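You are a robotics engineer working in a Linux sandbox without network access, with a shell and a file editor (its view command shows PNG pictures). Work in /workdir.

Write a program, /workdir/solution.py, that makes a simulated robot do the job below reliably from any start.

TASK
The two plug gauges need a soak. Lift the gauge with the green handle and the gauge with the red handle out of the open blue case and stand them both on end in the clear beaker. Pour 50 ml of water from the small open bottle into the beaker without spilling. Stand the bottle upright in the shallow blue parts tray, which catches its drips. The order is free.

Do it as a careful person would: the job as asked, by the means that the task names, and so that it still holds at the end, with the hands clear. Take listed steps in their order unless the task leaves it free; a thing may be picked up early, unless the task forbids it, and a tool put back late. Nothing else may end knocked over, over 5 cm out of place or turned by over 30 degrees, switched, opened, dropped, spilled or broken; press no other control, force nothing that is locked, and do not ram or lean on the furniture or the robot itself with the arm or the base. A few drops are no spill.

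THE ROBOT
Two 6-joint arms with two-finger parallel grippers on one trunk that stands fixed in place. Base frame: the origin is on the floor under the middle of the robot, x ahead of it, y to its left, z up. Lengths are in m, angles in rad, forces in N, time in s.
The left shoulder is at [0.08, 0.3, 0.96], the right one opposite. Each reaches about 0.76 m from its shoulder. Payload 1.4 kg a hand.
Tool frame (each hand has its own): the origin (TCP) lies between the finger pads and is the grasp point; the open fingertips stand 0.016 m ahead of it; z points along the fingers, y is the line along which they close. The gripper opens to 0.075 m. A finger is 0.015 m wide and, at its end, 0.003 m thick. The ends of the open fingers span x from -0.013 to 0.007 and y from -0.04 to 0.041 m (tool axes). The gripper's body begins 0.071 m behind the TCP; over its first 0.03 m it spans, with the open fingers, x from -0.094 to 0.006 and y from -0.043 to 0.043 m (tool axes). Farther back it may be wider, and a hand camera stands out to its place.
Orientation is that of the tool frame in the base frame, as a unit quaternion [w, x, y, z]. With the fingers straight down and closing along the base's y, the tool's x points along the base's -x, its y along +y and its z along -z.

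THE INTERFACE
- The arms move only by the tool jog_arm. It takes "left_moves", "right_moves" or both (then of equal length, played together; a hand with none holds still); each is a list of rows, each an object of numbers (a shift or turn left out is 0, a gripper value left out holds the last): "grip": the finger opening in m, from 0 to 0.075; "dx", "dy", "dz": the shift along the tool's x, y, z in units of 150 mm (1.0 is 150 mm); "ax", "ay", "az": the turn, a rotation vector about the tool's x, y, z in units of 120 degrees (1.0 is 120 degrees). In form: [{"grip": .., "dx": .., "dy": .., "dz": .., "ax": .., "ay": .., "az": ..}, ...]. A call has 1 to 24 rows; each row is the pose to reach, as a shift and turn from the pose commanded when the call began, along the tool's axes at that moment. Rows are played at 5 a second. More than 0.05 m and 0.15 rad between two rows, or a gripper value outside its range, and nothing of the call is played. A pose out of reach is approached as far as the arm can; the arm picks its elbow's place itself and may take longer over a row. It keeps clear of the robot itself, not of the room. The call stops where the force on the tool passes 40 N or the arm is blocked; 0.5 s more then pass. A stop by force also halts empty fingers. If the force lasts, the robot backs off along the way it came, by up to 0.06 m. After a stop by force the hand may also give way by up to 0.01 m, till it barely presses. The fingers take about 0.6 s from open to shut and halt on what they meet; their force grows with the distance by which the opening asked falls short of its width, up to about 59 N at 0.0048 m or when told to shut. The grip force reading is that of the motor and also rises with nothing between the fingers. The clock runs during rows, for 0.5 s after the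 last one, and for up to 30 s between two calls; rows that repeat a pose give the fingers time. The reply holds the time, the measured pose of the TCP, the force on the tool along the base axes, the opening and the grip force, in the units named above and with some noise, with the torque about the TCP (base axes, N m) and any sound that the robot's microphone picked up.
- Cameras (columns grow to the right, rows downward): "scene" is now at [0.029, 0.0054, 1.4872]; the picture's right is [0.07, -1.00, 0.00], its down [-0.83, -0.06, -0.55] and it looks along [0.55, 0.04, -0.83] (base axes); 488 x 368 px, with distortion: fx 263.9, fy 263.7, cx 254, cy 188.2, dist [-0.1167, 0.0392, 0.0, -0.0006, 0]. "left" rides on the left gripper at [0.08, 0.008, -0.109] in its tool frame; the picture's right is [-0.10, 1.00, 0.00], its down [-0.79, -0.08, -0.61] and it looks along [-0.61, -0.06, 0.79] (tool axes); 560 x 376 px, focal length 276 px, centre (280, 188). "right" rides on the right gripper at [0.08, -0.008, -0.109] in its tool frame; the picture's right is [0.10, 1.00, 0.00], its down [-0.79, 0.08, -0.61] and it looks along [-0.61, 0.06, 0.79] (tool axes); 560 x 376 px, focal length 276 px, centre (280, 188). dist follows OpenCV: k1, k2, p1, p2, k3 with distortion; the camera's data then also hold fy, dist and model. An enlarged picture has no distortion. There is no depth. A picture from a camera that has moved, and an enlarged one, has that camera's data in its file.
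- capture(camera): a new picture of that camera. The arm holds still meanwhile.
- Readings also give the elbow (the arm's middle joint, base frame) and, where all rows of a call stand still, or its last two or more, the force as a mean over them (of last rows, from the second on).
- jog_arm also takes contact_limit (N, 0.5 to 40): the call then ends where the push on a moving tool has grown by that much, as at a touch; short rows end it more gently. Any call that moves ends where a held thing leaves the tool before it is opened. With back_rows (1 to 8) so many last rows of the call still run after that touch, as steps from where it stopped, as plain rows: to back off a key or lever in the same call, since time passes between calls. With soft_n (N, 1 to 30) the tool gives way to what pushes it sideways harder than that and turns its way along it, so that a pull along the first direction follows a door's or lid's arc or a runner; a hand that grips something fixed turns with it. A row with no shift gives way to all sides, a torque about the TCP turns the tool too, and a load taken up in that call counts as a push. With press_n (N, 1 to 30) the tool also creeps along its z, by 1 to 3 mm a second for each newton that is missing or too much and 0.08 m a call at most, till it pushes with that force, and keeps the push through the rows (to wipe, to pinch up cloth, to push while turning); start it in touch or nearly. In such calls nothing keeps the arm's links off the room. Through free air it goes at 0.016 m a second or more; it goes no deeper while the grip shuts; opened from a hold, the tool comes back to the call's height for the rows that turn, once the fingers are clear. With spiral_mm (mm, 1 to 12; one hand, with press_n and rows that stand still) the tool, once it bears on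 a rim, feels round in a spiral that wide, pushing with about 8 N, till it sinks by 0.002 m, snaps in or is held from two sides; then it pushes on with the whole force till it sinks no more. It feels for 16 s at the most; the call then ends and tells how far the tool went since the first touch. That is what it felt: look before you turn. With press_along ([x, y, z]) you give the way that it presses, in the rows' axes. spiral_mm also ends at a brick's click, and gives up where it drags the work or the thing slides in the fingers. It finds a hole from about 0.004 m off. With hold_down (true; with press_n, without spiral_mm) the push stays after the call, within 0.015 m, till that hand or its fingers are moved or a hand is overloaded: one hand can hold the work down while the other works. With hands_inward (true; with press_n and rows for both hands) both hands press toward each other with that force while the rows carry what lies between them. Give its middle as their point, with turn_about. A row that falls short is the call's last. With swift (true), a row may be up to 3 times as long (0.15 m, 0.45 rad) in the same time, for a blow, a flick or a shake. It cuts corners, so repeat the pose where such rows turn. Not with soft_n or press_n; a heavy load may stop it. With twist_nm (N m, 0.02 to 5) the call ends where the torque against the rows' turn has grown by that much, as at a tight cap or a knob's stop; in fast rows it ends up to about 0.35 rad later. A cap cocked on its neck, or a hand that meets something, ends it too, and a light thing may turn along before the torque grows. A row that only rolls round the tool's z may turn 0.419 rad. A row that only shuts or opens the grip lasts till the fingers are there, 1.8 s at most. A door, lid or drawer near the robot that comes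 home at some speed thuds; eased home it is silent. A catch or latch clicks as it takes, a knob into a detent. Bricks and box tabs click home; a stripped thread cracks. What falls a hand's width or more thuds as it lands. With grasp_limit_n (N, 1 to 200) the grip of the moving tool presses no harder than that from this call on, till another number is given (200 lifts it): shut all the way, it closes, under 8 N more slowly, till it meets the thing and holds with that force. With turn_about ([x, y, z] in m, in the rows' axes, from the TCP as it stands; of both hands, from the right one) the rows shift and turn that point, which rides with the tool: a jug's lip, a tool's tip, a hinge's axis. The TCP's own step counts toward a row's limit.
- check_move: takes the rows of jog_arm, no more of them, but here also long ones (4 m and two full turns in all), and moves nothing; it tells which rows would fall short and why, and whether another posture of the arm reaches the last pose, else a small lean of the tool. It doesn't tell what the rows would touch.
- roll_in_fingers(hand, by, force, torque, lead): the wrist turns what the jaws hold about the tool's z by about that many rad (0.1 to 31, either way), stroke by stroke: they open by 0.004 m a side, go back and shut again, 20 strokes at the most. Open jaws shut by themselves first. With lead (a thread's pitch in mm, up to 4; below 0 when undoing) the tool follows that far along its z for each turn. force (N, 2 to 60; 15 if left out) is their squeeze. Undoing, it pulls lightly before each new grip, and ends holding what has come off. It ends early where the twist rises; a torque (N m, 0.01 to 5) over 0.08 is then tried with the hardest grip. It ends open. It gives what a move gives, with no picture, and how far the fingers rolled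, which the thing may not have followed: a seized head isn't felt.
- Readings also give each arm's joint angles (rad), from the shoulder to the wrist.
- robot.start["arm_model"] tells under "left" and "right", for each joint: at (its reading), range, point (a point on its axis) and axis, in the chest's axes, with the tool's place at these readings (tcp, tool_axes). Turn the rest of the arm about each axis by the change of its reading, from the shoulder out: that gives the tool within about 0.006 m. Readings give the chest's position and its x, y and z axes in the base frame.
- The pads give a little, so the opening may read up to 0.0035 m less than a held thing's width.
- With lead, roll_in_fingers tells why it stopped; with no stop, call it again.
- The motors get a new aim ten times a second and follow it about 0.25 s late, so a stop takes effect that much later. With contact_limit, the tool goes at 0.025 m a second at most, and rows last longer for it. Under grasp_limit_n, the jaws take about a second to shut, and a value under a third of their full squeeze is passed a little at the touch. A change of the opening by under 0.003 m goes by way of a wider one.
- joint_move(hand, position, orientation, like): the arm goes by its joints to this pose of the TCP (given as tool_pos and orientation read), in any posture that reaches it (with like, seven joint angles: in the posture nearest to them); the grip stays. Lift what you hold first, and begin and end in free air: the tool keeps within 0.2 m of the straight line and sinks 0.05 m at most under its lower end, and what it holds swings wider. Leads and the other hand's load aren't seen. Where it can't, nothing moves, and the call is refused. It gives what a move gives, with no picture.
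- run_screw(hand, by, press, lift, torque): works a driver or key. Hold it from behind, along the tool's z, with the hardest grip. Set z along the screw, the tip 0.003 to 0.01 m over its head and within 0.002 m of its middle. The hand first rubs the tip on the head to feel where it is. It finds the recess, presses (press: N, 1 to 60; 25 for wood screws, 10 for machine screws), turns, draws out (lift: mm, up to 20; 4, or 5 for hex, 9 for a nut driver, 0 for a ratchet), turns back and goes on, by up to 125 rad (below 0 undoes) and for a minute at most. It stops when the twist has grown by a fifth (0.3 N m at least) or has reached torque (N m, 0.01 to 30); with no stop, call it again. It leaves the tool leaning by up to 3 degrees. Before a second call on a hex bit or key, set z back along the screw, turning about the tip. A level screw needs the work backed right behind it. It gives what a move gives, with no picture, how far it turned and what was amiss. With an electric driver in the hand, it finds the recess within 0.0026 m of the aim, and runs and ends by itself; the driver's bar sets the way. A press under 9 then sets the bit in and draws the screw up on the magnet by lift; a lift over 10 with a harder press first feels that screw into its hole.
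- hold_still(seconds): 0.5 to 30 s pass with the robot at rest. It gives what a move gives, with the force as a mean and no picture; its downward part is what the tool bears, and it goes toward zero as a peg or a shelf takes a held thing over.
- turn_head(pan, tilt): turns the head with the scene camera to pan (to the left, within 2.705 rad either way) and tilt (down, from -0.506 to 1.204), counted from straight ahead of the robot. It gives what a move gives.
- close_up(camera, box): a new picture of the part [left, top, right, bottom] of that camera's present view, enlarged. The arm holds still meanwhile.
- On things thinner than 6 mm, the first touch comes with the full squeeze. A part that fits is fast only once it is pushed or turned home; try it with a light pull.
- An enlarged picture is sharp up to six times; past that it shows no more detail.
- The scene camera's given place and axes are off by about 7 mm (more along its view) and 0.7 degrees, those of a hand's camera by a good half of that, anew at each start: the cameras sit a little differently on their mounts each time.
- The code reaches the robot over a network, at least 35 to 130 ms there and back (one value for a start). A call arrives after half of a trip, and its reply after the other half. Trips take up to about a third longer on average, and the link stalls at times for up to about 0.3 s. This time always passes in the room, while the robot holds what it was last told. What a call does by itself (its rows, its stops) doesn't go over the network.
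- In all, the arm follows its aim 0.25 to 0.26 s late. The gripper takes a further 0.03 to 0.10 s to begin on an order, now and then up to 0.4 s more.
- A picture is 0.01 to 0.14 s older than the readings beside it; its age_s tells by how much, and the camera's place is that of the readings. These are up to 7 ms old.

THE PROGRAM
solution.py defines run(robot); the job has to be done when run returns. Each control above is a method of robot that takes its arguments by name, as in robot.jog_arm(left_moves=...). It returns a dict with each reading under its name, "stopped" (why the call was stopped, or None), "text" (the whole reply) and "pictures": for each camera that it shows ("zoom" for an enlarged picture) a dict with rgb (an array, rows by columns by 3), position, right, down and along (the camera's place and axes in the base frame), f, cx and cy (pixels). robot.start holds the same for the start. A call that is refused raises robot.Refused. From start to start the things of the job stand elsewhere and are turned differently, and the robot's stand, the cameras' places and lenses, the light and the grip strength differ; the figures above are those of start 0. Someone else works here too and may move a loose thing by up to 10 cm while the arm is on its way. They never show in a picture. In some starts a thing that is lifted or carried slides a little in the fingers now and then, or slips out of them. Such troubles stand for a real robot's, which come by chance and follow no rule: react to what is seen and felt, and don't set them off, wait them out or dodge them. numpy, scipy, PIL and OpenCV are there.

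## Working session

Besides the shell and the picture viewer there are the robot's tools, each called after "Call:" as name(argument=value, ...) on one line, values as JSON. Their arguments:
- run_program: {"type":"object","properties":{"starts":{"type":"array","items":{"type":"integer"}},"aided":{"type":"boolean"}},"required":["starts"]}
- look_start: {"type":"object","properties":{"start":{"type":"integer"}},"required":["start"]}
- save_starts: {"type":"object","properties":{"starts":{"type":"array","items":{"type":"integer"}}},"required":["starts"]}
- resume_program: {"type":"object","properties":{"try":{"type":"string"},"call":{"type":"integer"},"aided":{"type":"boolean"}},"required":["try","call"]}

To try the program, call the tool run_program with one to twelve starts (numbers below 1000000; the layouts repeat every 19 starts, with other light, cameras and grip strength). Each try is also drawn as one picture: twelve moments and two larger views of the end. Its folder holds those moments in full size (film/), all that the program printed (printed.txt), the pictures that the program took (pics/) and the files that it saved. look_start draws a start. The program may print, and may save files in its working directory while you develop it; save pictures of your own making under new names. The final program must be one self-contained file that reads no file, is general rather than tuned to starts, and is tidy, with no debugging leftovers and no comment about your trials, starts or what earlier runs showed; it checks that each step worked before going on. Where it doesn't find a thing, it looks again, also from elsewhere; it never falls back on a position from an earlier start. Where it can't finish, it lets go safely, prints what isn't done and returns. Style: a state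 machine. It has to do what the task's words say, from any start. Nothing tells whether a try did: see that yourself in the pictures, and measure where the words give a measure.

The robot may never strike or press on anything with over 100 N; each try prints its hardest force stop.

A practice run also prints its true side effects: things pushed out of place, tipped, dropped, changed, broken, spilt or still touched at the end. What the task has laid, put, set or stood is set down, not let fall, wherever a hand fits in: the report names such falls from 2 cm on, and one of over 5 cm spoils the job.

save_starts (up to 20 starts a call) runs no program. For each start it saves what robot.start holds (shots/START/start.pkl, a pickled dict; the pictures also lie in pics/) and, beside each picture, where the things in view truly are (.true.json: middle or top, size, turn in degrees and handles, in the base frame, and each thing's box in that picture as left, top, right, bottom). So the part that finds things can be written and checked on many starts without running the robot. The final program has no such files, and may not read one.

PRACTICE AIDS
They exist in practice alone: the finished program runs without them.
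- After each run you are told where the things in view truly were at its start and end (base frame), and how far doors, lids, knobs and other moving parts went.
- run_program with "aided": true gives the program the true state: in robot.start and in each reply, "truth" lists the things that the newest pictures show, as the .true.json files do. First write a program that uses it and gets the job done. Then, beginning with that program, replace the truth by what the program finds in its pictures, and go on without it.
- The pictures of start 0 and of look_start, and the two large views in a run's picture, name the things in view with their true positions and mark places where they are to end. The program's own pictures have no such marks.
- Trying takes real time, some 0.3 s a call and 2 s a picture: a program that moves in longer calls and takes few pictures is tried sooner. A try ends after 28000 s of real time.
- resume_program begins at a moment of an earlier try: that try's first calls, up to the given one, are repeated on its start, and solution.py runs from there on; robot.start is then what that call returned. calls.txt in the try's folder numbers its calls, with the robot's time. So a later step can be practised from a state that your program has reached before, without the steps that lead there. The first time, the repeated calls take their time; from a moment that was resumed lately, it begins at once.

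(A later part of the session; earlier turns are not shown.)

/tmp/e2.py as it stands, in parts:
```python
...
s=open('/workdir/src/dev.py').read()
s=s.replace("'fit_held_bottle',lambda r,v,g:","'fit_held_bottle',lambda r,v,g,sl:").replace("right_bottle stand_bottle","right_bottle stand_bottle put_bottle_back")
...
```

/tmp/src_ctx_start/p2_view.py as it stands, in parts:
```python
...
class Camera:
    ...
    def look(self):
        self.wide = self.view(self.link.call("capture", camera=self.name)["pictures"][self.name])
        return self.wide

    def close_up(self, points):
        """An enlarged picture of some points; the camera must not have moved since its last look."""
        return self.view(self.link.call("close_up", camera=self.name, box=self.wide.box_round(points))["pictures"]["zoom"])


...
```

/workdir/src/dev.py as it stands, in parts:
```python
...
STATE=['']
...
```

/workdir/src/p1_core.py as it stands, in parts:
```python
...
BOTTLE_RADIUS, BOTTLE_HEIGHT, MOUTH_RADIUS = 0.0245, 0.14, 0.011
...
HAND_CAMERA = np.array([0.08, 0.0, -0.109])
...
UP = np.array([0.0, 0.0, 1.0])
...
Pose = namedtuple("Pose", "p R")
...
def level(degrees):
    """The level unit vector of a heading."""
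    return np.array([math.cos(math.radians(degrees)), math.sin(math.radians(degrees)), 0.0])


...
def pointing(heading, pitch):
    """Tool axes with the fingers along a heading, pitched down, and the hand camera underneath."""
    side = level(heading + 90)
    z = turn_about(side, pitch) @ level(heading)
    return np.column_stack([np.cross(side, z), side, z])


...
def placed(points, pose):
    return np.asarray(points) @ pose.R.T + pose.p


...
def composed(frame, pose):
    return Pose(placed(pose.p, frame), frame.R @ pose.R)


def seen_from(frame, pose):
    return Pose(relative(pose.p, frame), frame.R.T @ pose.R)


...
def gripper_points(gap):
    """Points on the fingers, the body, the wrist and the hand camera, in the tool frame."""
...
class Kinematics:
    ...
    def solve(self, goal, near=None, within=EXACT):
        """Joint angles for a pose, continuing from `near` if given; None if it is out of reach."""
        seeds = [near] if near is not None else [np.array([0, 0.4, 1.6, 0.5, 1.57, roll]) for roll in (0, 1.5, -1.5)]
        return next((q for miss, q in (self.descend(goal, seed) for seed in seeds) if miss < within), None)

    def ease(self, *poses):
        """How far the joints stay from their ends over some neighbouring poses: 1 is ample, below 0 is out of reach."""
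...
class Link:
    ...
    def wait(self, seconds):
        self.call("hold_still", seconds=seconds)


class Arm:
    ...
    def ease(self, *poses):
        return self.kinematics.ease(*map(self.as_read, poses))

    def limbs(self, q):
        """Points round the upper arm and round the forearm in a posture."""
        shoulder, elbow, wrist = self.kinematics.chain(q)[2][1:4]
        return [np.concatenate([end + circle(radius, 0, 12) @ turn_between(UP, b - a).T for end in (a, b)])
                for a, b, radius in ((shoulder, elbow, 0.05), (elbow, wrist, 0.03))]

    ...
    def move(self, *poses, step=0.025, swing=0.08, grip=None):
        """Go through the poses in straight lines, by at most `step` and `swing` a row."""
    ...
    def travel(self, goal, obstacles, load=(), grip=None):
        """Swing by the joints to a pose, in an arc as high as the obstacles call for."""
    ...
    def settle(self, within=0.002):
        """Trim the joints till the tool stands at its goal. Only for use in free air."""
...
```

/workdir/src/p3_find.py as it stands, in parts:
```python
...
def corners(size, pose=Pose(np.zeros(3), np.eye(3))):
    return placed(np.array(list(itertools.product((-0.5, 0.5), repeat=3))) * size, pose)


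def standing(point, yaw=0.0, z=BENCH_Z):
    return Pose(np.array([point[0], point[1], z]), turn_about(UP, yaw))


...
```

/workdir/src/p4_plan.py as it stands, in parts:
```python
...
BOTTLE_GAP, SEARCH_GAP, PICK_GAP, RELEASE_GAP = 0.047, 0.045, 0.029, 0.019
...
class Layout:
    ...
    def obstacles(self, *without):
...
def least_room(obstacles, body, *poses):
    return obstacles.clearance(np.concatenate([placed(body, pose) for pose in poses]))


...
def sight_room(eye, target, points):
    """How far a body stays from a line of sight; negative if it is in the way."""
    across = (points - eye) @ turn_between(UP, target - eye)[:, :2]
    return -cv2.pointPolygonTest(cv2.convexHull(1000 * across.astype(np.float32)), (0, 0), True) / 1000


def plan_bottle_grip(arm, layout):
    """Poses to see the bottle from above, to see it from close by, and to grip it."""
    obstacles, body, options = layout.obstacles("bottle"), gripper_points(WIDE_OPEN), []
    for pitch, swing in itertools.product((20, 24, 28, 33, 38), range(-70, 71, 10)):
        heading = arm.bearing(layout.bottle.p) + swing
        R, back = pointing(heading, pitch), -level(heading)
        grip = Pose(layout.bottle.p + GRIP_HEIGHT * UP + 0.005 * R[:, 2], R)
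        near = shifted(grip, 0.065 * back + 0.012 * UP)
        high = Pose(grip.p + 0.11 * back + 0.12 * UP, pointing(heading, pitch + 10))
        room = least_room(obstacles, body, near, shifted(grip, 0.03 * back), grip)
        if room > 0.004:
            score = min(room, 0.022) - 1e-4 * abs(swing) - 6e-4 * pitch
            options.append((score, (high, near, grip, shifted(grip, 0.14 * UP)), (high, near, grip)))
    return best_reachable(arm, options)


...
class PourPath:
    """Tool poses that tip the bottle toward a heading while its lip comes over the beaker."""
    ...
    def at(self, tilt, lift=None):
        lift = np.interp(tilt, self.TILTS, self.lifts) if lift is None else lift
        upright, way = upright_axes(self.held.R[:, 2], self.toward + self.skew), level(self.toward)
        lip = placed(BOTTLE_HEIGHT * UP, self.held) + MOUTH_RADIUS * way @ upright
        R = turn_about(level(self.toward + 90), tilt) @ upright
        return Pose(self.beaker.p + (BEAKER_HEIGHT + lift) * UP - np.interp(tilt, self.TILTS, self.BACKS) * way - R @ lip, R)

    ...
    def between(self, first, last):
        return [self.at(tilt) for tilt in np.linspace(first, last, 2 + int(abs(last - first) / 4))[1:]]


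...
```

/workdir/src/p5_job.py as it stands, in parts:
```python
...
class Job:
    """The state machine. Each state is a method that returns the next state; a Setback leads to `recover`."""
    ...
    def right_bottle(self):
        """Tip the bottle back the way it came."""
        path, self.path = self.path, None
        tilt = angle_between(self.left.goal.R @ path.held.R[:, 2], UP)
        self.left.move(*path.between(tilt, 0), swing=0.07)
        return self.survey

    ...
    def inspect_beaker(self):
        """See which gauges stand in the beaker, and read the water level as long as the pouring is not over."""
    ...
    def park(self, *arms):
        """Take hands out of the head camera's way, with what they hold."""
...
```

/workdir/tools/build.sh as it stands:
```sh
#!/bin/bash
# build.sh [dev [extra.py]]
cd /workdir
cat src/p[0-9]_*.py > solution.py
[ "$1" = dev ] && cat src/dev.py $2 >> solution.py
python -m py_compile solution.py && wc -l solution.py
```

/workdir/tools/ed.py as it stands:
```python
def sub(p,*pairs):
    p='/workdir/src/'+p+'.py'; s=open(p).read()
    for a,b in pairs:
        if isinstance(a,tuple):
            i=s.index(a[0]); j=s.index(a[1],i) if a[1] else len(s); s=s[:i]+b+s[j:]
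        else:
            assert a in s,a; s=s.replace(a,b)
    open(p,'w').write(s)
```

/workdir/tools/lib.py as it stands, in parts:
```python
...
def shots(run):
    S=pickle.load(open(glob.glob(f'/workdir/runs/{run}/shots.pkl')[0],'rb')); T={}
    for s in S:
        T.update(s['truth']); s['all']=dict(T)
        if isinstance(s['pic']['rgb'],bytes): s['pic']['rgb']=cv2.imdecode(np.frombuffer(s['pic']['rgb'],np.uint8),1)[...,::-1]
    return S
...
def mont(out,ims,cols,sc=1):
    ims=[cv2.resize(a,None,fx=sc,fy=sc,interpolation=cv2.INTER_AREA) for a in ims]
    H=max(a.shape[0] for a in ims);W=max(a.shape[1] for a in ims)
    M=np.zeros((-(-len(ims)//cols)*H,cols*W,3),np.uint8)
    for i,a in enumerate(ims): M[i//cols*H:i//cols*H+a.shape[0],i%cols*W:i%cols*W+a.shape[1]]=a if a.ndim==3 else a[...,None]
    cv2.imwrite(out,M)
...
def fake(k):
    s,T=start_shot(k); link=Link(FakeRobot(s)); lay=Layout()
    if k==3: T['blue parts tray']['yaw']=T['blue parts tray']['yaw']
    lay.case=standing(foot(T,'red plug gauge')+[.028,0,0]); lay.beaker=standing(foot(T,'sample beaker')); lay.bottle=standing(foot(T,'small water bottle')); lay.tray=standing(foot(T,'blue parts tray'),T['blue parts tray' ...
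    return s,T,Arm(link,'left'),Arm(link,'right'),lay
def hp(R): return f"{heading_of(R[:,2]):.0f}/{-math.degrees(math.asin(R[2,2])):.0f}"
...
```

View /workdir/view/a.png

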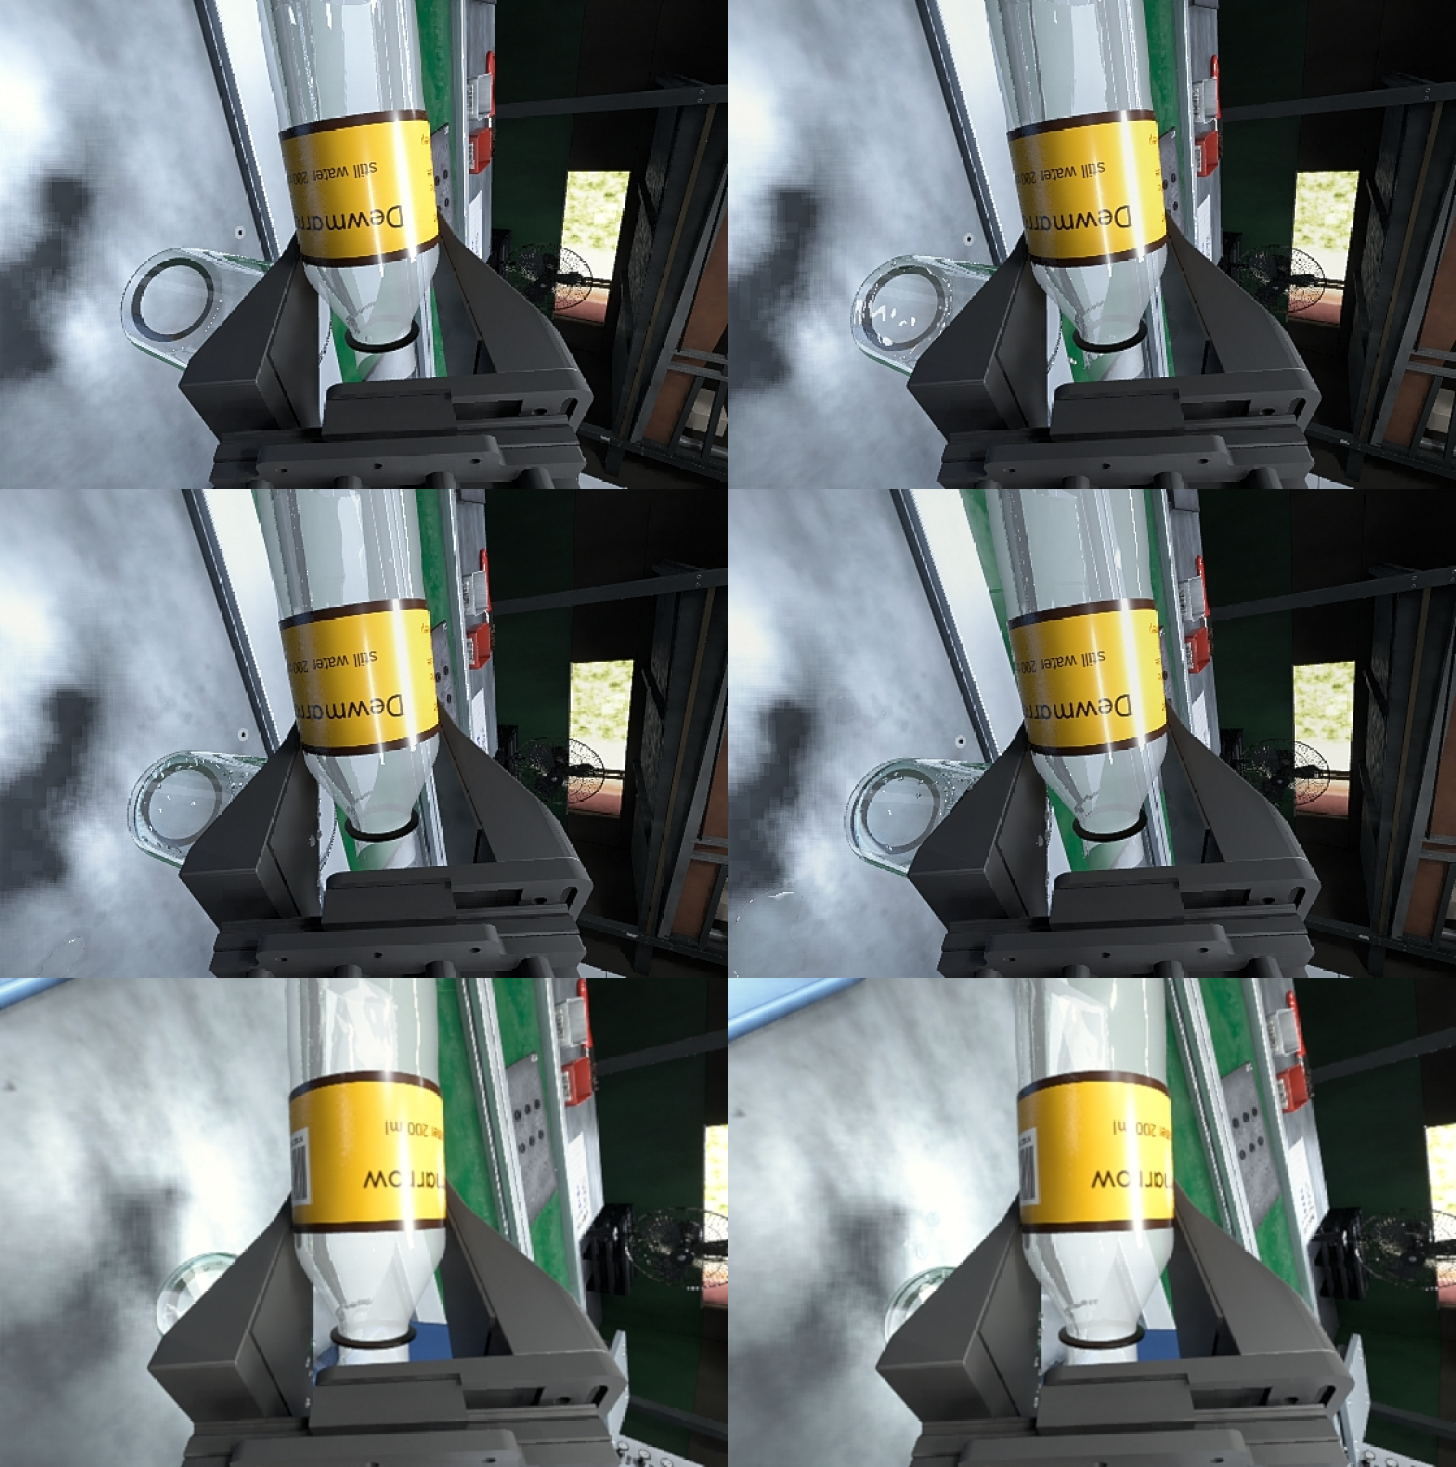

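View /workdir/view/b.png

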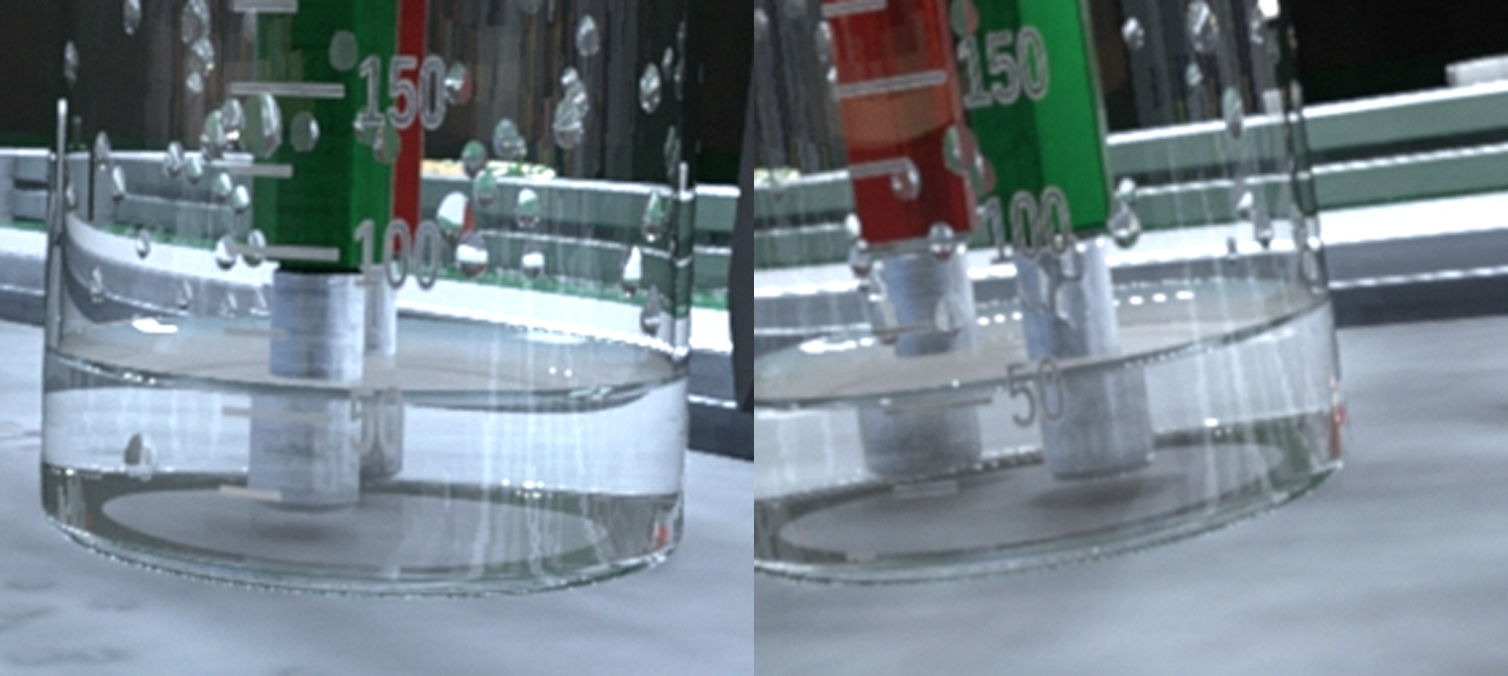

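```bash
cd /workdir && python - <<'E'
import cv2,glob
a=cv2.imread('runs/022_start4/film/02_110s.png'); print(a.shape)
E
```

```text
(400, 640, 3)
```

View /workdir/runs/022_start4/film/02_110s.png

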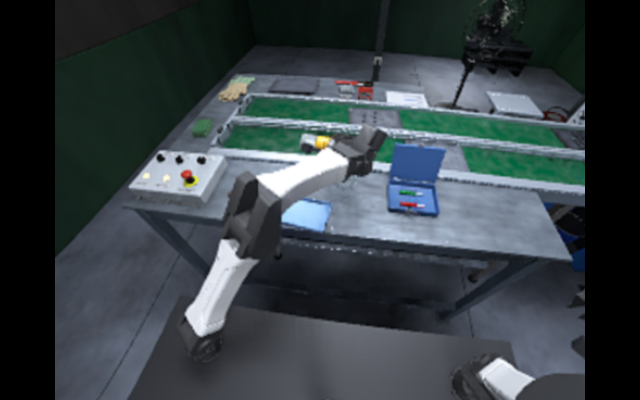

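View /workdir/runs/022_start4/film.png

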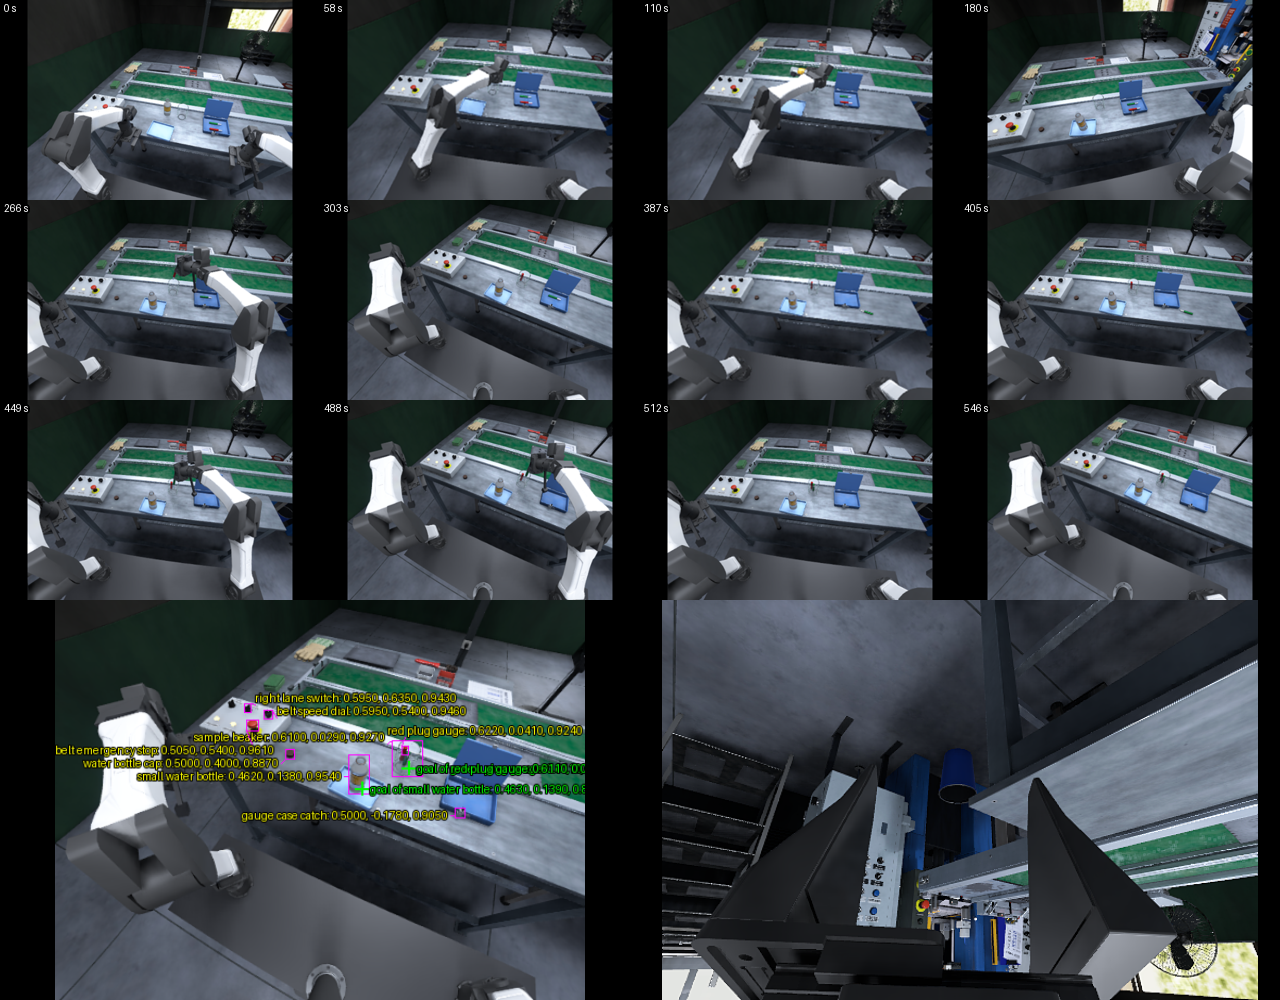

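```bash
cd /workdir && cat > /tmp/e3.py <<'E'
exec(open('/workdir/tools/ed.py').read())
sub('p4_plan',('pointing(heading, pitch + 10))','pointing(heading, pitch + 22))'))
E
python /tmp/e3.py; cat > src/x_watch.py <<'E'
def watch_pose(j):
    b=j.layout.beaker; arm=j.right; h=62; R=pointing(h,42)
    pose=Pose(b.p+0.105*UP-0.3*level(h)-R@HAND_CAMERA,R)
    arm.travel(pose,j.layout.obstacles(),grip=.075); arm.settle(); arm.camera.look()
def peek(j):
    b=j.layout.beaker; j.right.camera.close_up(placed(corners((.16,.2,.2))+[-.01,.02,.07],standing(b.p)))
def pour(self):
    STATE[0]='watch'; watch_pose(self); peek(self)
    self.left.move(*self.path.between(self.dry_tilt,83),swing=.03)
    for tilt in (85,87,89,91,93):
        self.left.move(self.path.at(tilt)); peek(self); self.link.wait(.7); peek(self); self.link.wait(4); peek(self)
    self.right_bottle(); peek(self); self.park(self.left); peek(self); self.head.look(); self.head.close_up(placed(corners((.25,.3,.02)),self.layout.beaker))
    self.inspect_beaker()
    return None
Job.pour=pour
E
tools/build.sh dev src/x_watch.py
```

```text
1930 solution.py
```

Call:
run_program(starts=[4], aided=true)

```text
start 4: the program ran to its end; ended at 112 s after 97 calls; force stops 0; side effects: water bottle is still touched; picture: runs/023_start4/film.png
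truly, at the start (base frame, m): green plug gauge middle [0.591, -0.2, 0.89], turned 180.0 degrees; sample beaker middle [0.61, 0.029, 0.927], turned -43.0 degrees; red plug gauge middle [0.541, -0.2, 0.89], turned 180.0 degrees; small water bottle middle [0.615, 0.133, 0.95], turned -118.0 degrees; parts tray top [0.461, 0.14, 0.884], turned 84.0 degrees; blue parts tray middle [0.461, 0.14, 0.889], turned 84.0 degrees; gauge case catch middle [0.499, -0.178, 0.905], slid to 0.022 (shut 0.0, open 0.022); blue gauge case middle [0.569, -0.2, 0.894], turned -180.0 degrees; belt emergency stop middle [0.505, 0.54, 0.961], slid to 0.0 (shut 0.0, open 0.008); gauge case lid middle [0.656, -0.201, 0.971], turned to 105.0 degrees (shut 0.0, open 105.0); belt speed dial middle [0.595, 0.54, 0.946], turned to 0.0 degrees (shut -90.0, open 90.0); right lane switch middle [0.595, 0.635, 0.943], turned to 0.0 degrees (shut -45.0, open 45.0)
truly, at the end (base frame, m): green plug gauge middle [0.591, -0.2, 0.89], turned 180.0 degrees; sample beaker middle [0.61, 0.029, 0.927], turned -43.0 degrees; red plug gauge middle [0.541, -0.2, 0.89], turned 180.0 degrees; small water bottle middle [0.431, 0.346, 1.079], turned -101.0 degrees; parts tray top [0.461, 0.14, 0.884], turned 84.0 degrees; gauge case catch middle [0.499, -0.178, 0.905], slid to 0.022 (shut 0.0, open 0.022); blue gauge case middle [0.569, -0.2, 0.894], turned -180.0 degrees; gauge case lid middle [0.656, -0.201, 0.971], turned to 105.0 degrees (shut 0.0, open 105.0); water bottle cap middle [0.5, 0.4, 0.887], turned -180.0 degrees; belt emergency stop middle [0.505, 0.54, 0.961], slid to 0.0 (shut 0.0, open 0.008); blue parts tray middle [0.461, 0.14, 0.889], turned 84.0 degrees; empty graphite tray middle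 [0.818, -0.32, 0.883], turned -180.0 degrees
truly, parts that move: gauge case catch slides from 0 (shut) to 22 (open) mm: 22 at the start, 22 to 22 on the way, 22 at the end; belt emergency stop slides from 0 (shut) to 8 (open) mm: 0 at the start, 0 to 0 on the way, 0 at the end; gauge case lid turns from 0 (shut) to 105 (open) degrees: 105 at the start, 105 to 105 on the way, 105 at the end; belt speed dial turns from -90 (shut) to 90 (open) degrees: 0 at the start, 0 to 0 on the way, 0 at the end; right lane switch turns from -45 (shut) to 45 (open) degrees: 0 at the start, 0 to 0 on the way, 0 at the end; left lane switch turns from -45 (shut) to 45 (open) degrees: 0 at the start, 0 to 0 on the way, 0 at the end
```

```bash
cd /workdir && cat > /tmp/a9.py <<'E'
exec(open('/workdir/tools/lib.py').read())
S=[s for s in shots(sys.argv[1]) if s['tag']=='watch' and s['zoom']]; print(len(S),[round(s['read']['t'],1) for s in S])
ims=[np.clip((s['pic']['rgb'][::-1,::-1,::-1][:,90:470] if s['cam']!='scene' else s['pic']['rgb'][...,::-1][:,50:430])*1.4,0,255).astype(np.uint8) for s in S]
idx=eval(sys.argv[2])
mont('/workdir/view/a.png',[ims[i] for i in idx],4)
E
python /tmp/a9.py 023_start4 "[6,7,8,9,10,11,12,13,14,15,17,18]"; tail -3 runs/023_start4/log.txt
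```

```text
16 [66.2, 69.2, 70.5, 75.2, 76.1, 77.5, 82.1, 83.1, 84.5, 89.1, 90.1, 91.4, 96.1, 97.0, 98.3, 103.0]
[37 103s] == right_bottle pour
[43 112s] fit_foot_ring [3.7 1.5] 0.91 ml before 0.0 tilt 0.7
[43 112s] inspect_beaker ml 48.1 case [ 0.576 -0.18 ] tray [0.459 0.157] bottle None beaker [0.61  0.046]Traceback (most recent call last):
  File "/tmp/a9.py", line 5, in <module>
    mont('/workdir/view/a.png',[ims[i] for i in idx],4)
                                ~~~^^^
IndexError: list index out of range
```

View /workdir/view/a.png

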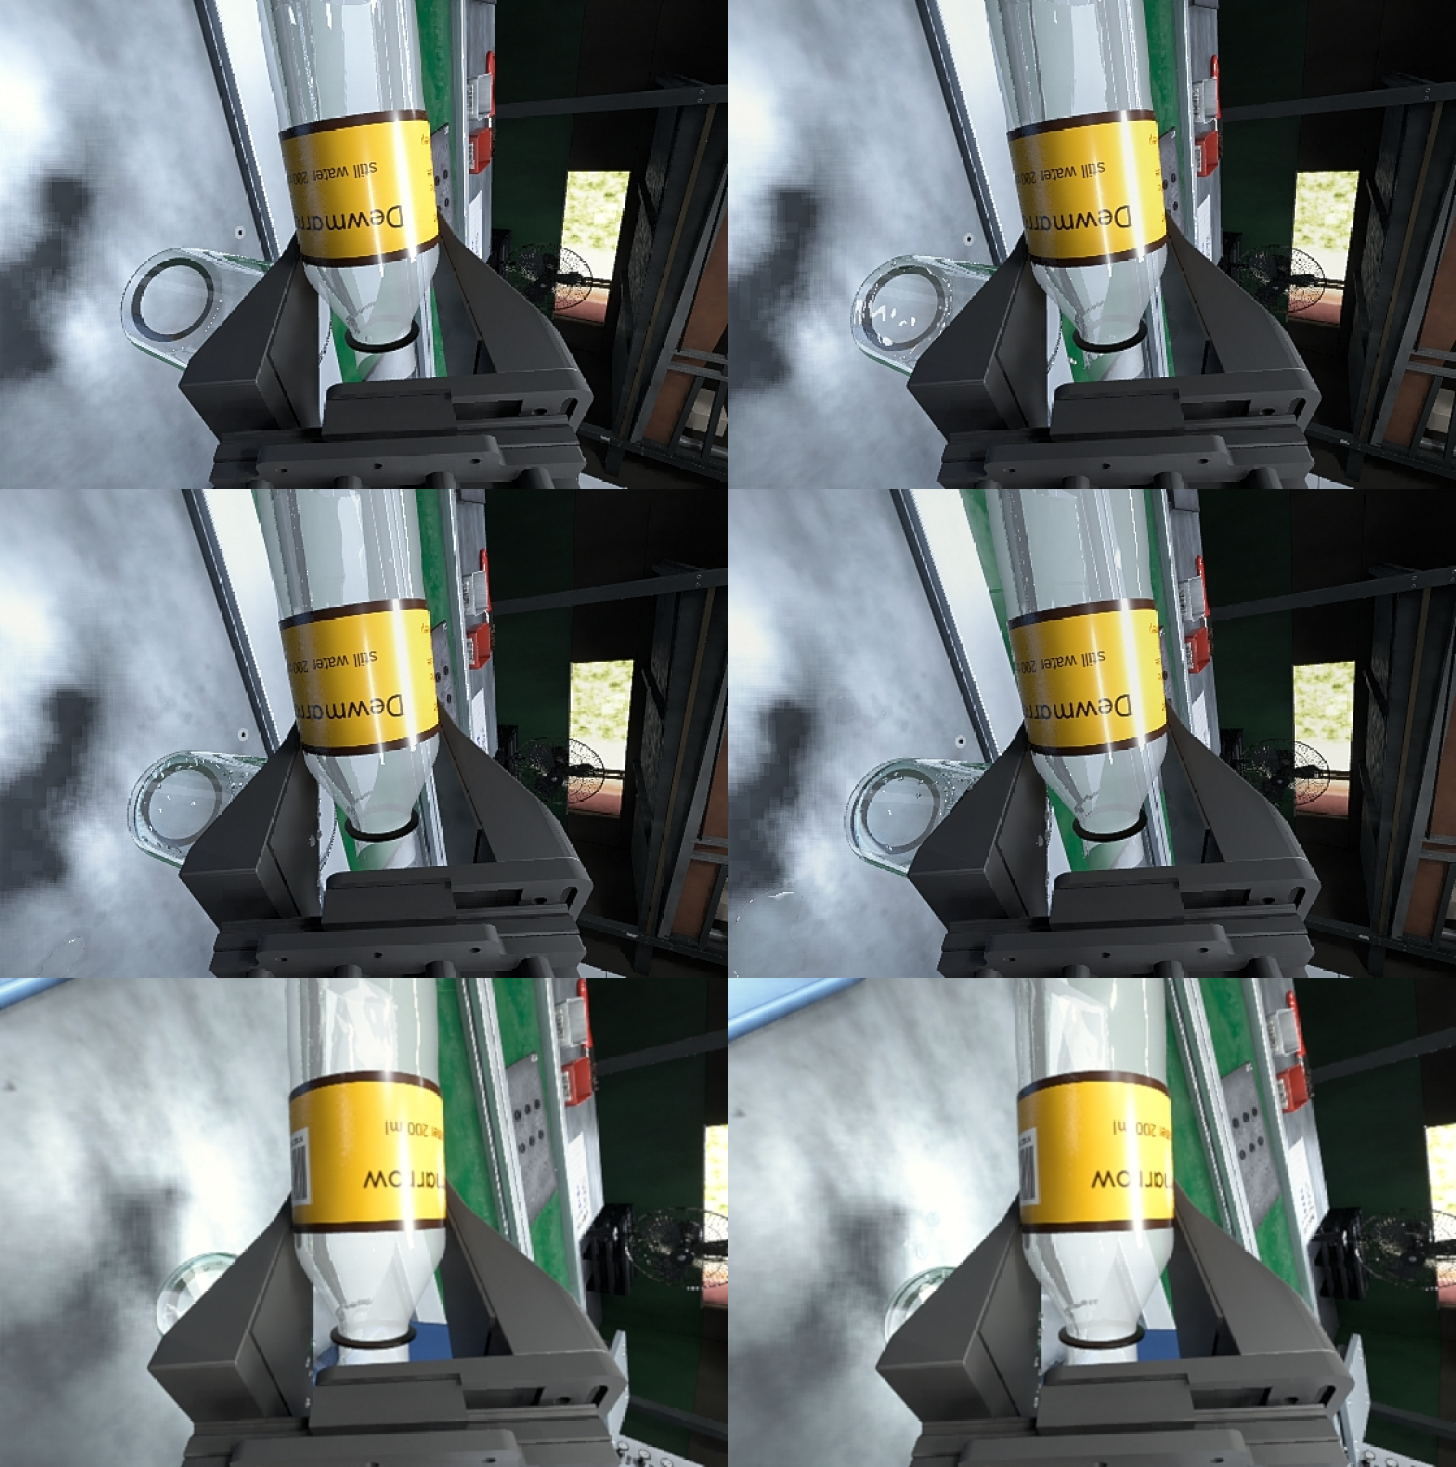

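```bash
cd /workdir && sed -i "s/s\['tag'\]=='watch' and/s['tag'] in('watch','right_bottle') and/" /tmp/a9.py && python /tmp/a9.py 023_start4 "[6,7,8,9,10,11,12,13,14,15,17,18]"
```

```text
21 [66.2, 69.2, 70.5, 75.2, 76.1, 77.5, 82.1, 83.1, 84.5, 89.1, 90.1, 91.4, 96.1, 97.0, 98.3, 103.0, 108.6, 111.7, 111.7, 111.7, 111.7]
```

View /workdir/view/a.png

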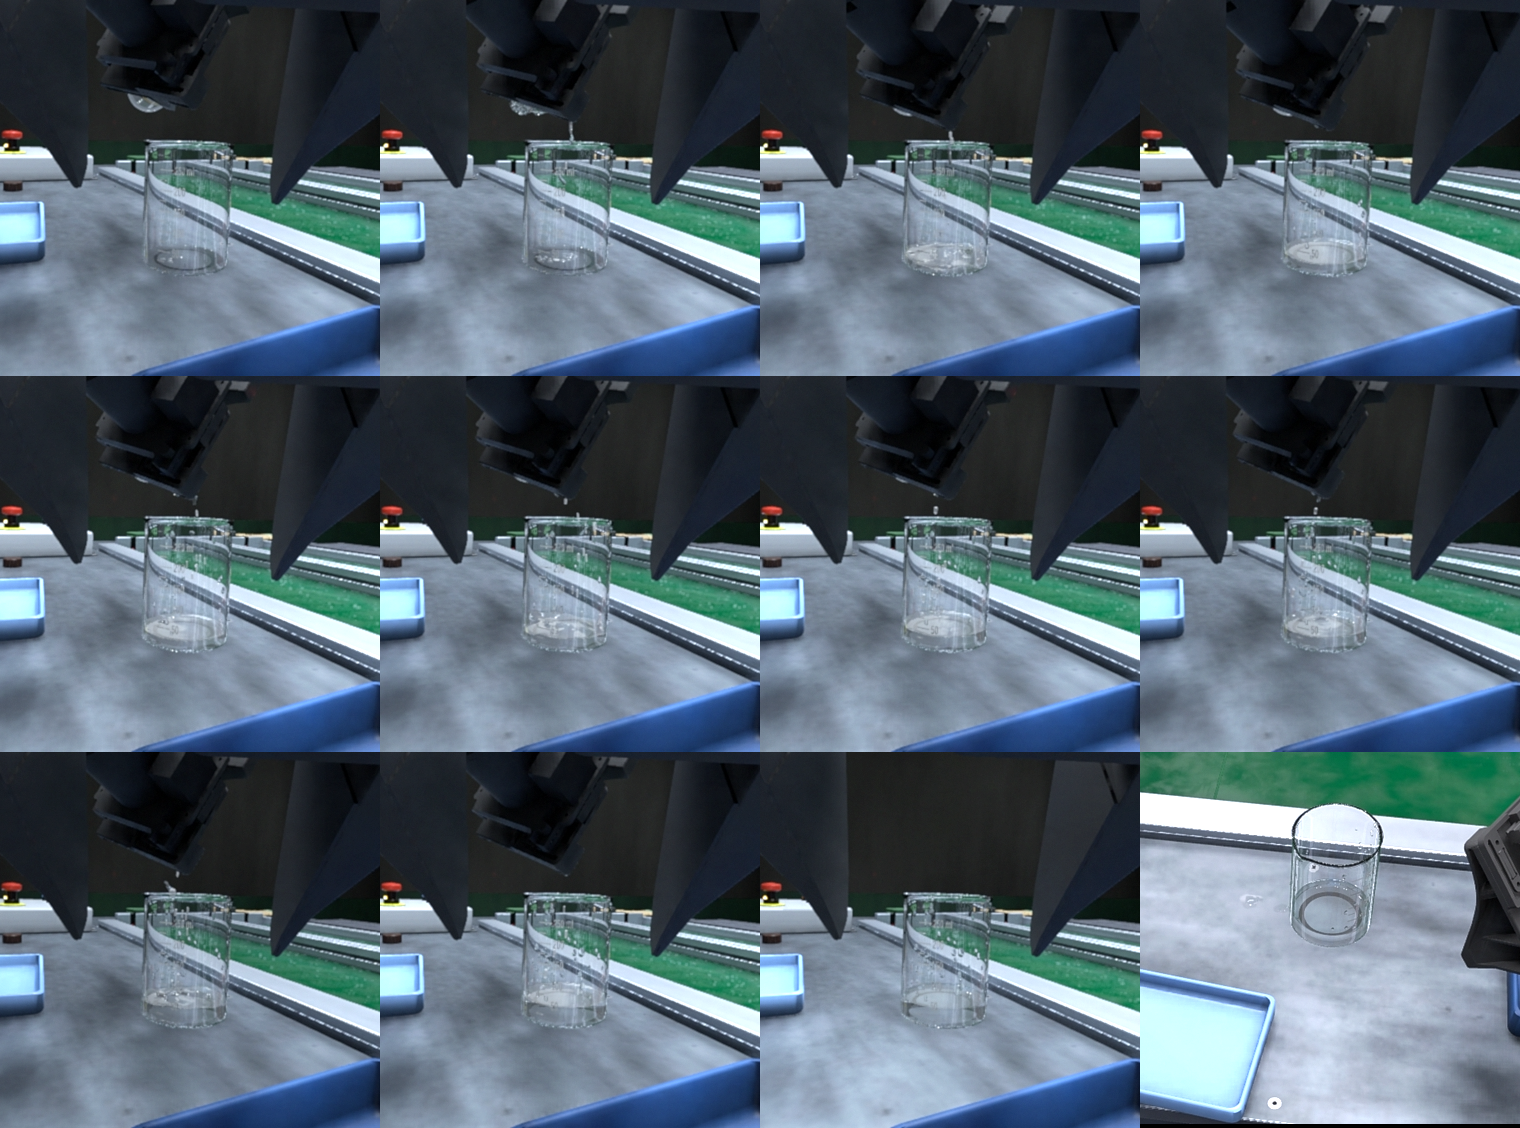

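```bash
cd /workdir && cat > /tmp/b1.py <<'E'
exec(open('/workdir/tools/lib.py').read())
from multiprocessing import Pool
def stream_room(path):
    pose=path.at(90); lip=placed(BOTTLE_HEIGHT*UP,composed(pose,path.held))-MOUTH_RADIUS*UP
    P=gripper_points(BOTTLE_GAP)[:360]; P=placed(P,pose); P=P[P[:,2]<lip[2]+.002]
    return min(sight_room(lip+d*level(path.toward),lip+d*level(path.toward)-UP,P) for d in(0,.01,.02)) if len(P)>2 else .05
def one(k):
    s,T,L,A,lay=fake(k); eye=np.array(s['pictures']['scene']['position'])
    high,near,grip=plan_bottle_grip(L,lay); held=seen_from(grip,lay.bottle); lay.bottle=None
    out=f'{k} {hp(grip.R)} bk {lay.beaker.p[:2].round(2)}'
    obstacles=lay.obstacles('beaker')
    for skew in (0,15,30,45,60):
        res=[]
        for toward in range(-190,-29,10):
            path=PourPath(held,lay.beaker,toward,skew); poses=[path.at(t) for t in (0,20,40,55,80,97)]
            room=least_room(obstacles,path.body,*poses)
            if room<.01: continue
            e=L.ease(*poses)
            if e<.05: continue
            q=L.kinematics.solve(path.at(90))
            if q is None: continue
            parts=L.limbs(q)+[placed(path.body,p) for p in poses[-2:]]
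            sight=min(sight_room(eye,lay.beaker.p+.025*level(0),p) for p in parts)
            res.append((min(sight,.015)*2+.025*e,f'{toward} e{e:.1f} s{1000*sight:.0f} st{1000*stream_room(path):.0f} l{1000*path.lifts[6]:.0f}'))
        out+=f' | {skew}: '+(max(res)[1] if res else '-')
    return out
with Pool(2) as p: print('\n'.join(p.map(one,range(19))))
E
time python /tmp/b1.py
```

```text
0 16/24 bk [ 0.53 -0.  ] | 0: - | 15: - | 30: - | 45: -110 e1.0 s16 st12 l29 | 60: -90 e1.0 s-5 st8 l35
1 -52/28 bk [0.46 0.07] | 0: - | 15: - | 30: -100 e1.0 s16 st12 l26 | 45: -90 e1.0 s10 st9 l32 | 60: -140 e0.5 s4 st5 l39
2 -6/33 bk [0.47 0.02] | 0: - | 15: - | 30: -110 e0.9 s14 st9 l31 | 45: -100 e1.0 s7 st7 l38 | 60: -90 e1.0 s-20 st1 l43
3 -41/24 bk [0.42 0.05] | 0: - | 15: - | 30: -100 e1.0 s3 st15 l25 | 45: -130 e1.0 s-9 st12 l29 | 60: -140 e0.9 s1 st8 l35
4 -17/33 bk [0.61 0.03] | 0: - | 15: - | 30: - | 45: - | 60: -100 e0.4 s-6 st1 l43
5 12/24 bk [0.44 0.1 ] | 0: - | 15: - | 30: -90 e1.0 s9 st15 l25 | 45: -80 e1.0 s-2 st12 l29 | 60: -140 e0.9 s8 st8 l35
6 -29/24 bk [ 0.46 -0.  ] | 0: - | 15: - | 30: -110 e1.0 s11 st15 l25 | 45: -100 e1.0 s1 st12 l29 | 60: -140 e0.9 s-4 st8 l35
7 -33/24 bk [0.51 0.03] | 0: - | 15: - | 30: -110 e0.6 s17 st15 l25 | 45: -100 e1.0 s14 st12 l29 | 60: -130 e0.9 s-6 st8 l35
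8 -13/33 bk [0.43 0.06] | 0: - | 15: - | 30: -100 e0.9 s15 st9 l31 | 45: -90 e0.7 s5 st7 l38 | 60: -140 e0.9 s-9 st1 l43
9 11/24 bk [0.41 0.07] | 0: - | 15: - | 30: -90 e1.0 s9 st15 l25 | 45: -80 e0.9 s-4 st12 l29 | 60: -140 e0.8 s2 st8 l35
10 8/24 bk [0.57 0.1 ] | 0: - | 15: - | 30: - | 45: -100 e1.0 s20 st12 l29 | 60: -80 e1.0 s-2 st8 l35
11 -10/24 bk [ 0.53 -0.01] | 0: - | 15: - | 30: - | 45: -110 e1.0 s14 st12 l29 | 60: -90 e1.0 s-9 st8 l35
12 -30/24 bk [0.48 0.01] | 0: - | 15: - | 30: -110 e1.0 s11 st15 l25 | 45: -90 e1.0 s6 st12 l29 | 60: -140 e0.7 s1 st8 l35
13 -3/24 bk [0.6  0.11] | 0: - | 15: - | 30: - | 45: -100 e0.9 s27 st12 l29 | 60: -80 e1.0 s15 st8 l35
14 -43/24 bk [0.52 0.  ] | 0: - | 15: - | 30: -110 e0.5 s20 st15 l25 | 45: -100 e1.0 s17 st12 l29 | 60: -90 e1.0 s-9 st8 l35
15 10/24 bk [0.53 0.01] | 0: - | 15: - | 30: - | 45: -100 e1.0 s15 st12 l29 | 60: -90 e1.0 s-11 st8 l35
16 -2/24 bk [ 0.55 -0.01] | 0: - | 15: - | 30: - | 45: -110 e0.9 s19 st12 l29 | 60: -100 e1.0 s-4 st8 l35
17 -39/24 bk [0.55 0.03] | 0: - | 15: - | 30: - | 45: -110 e1.0 s20 st12 l29 | 60: -90 e1.0 s0 st8 l35
18 -15/28 bk [0.55 0.06] | 0: - | 15: - | 30: - | 45: -100 e1.0 s24 st9 l32 | 60: -90 e1.0 s3 st5 l39
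real	0m35.542s
user	1m6.552s
sys	0m1.077s
```

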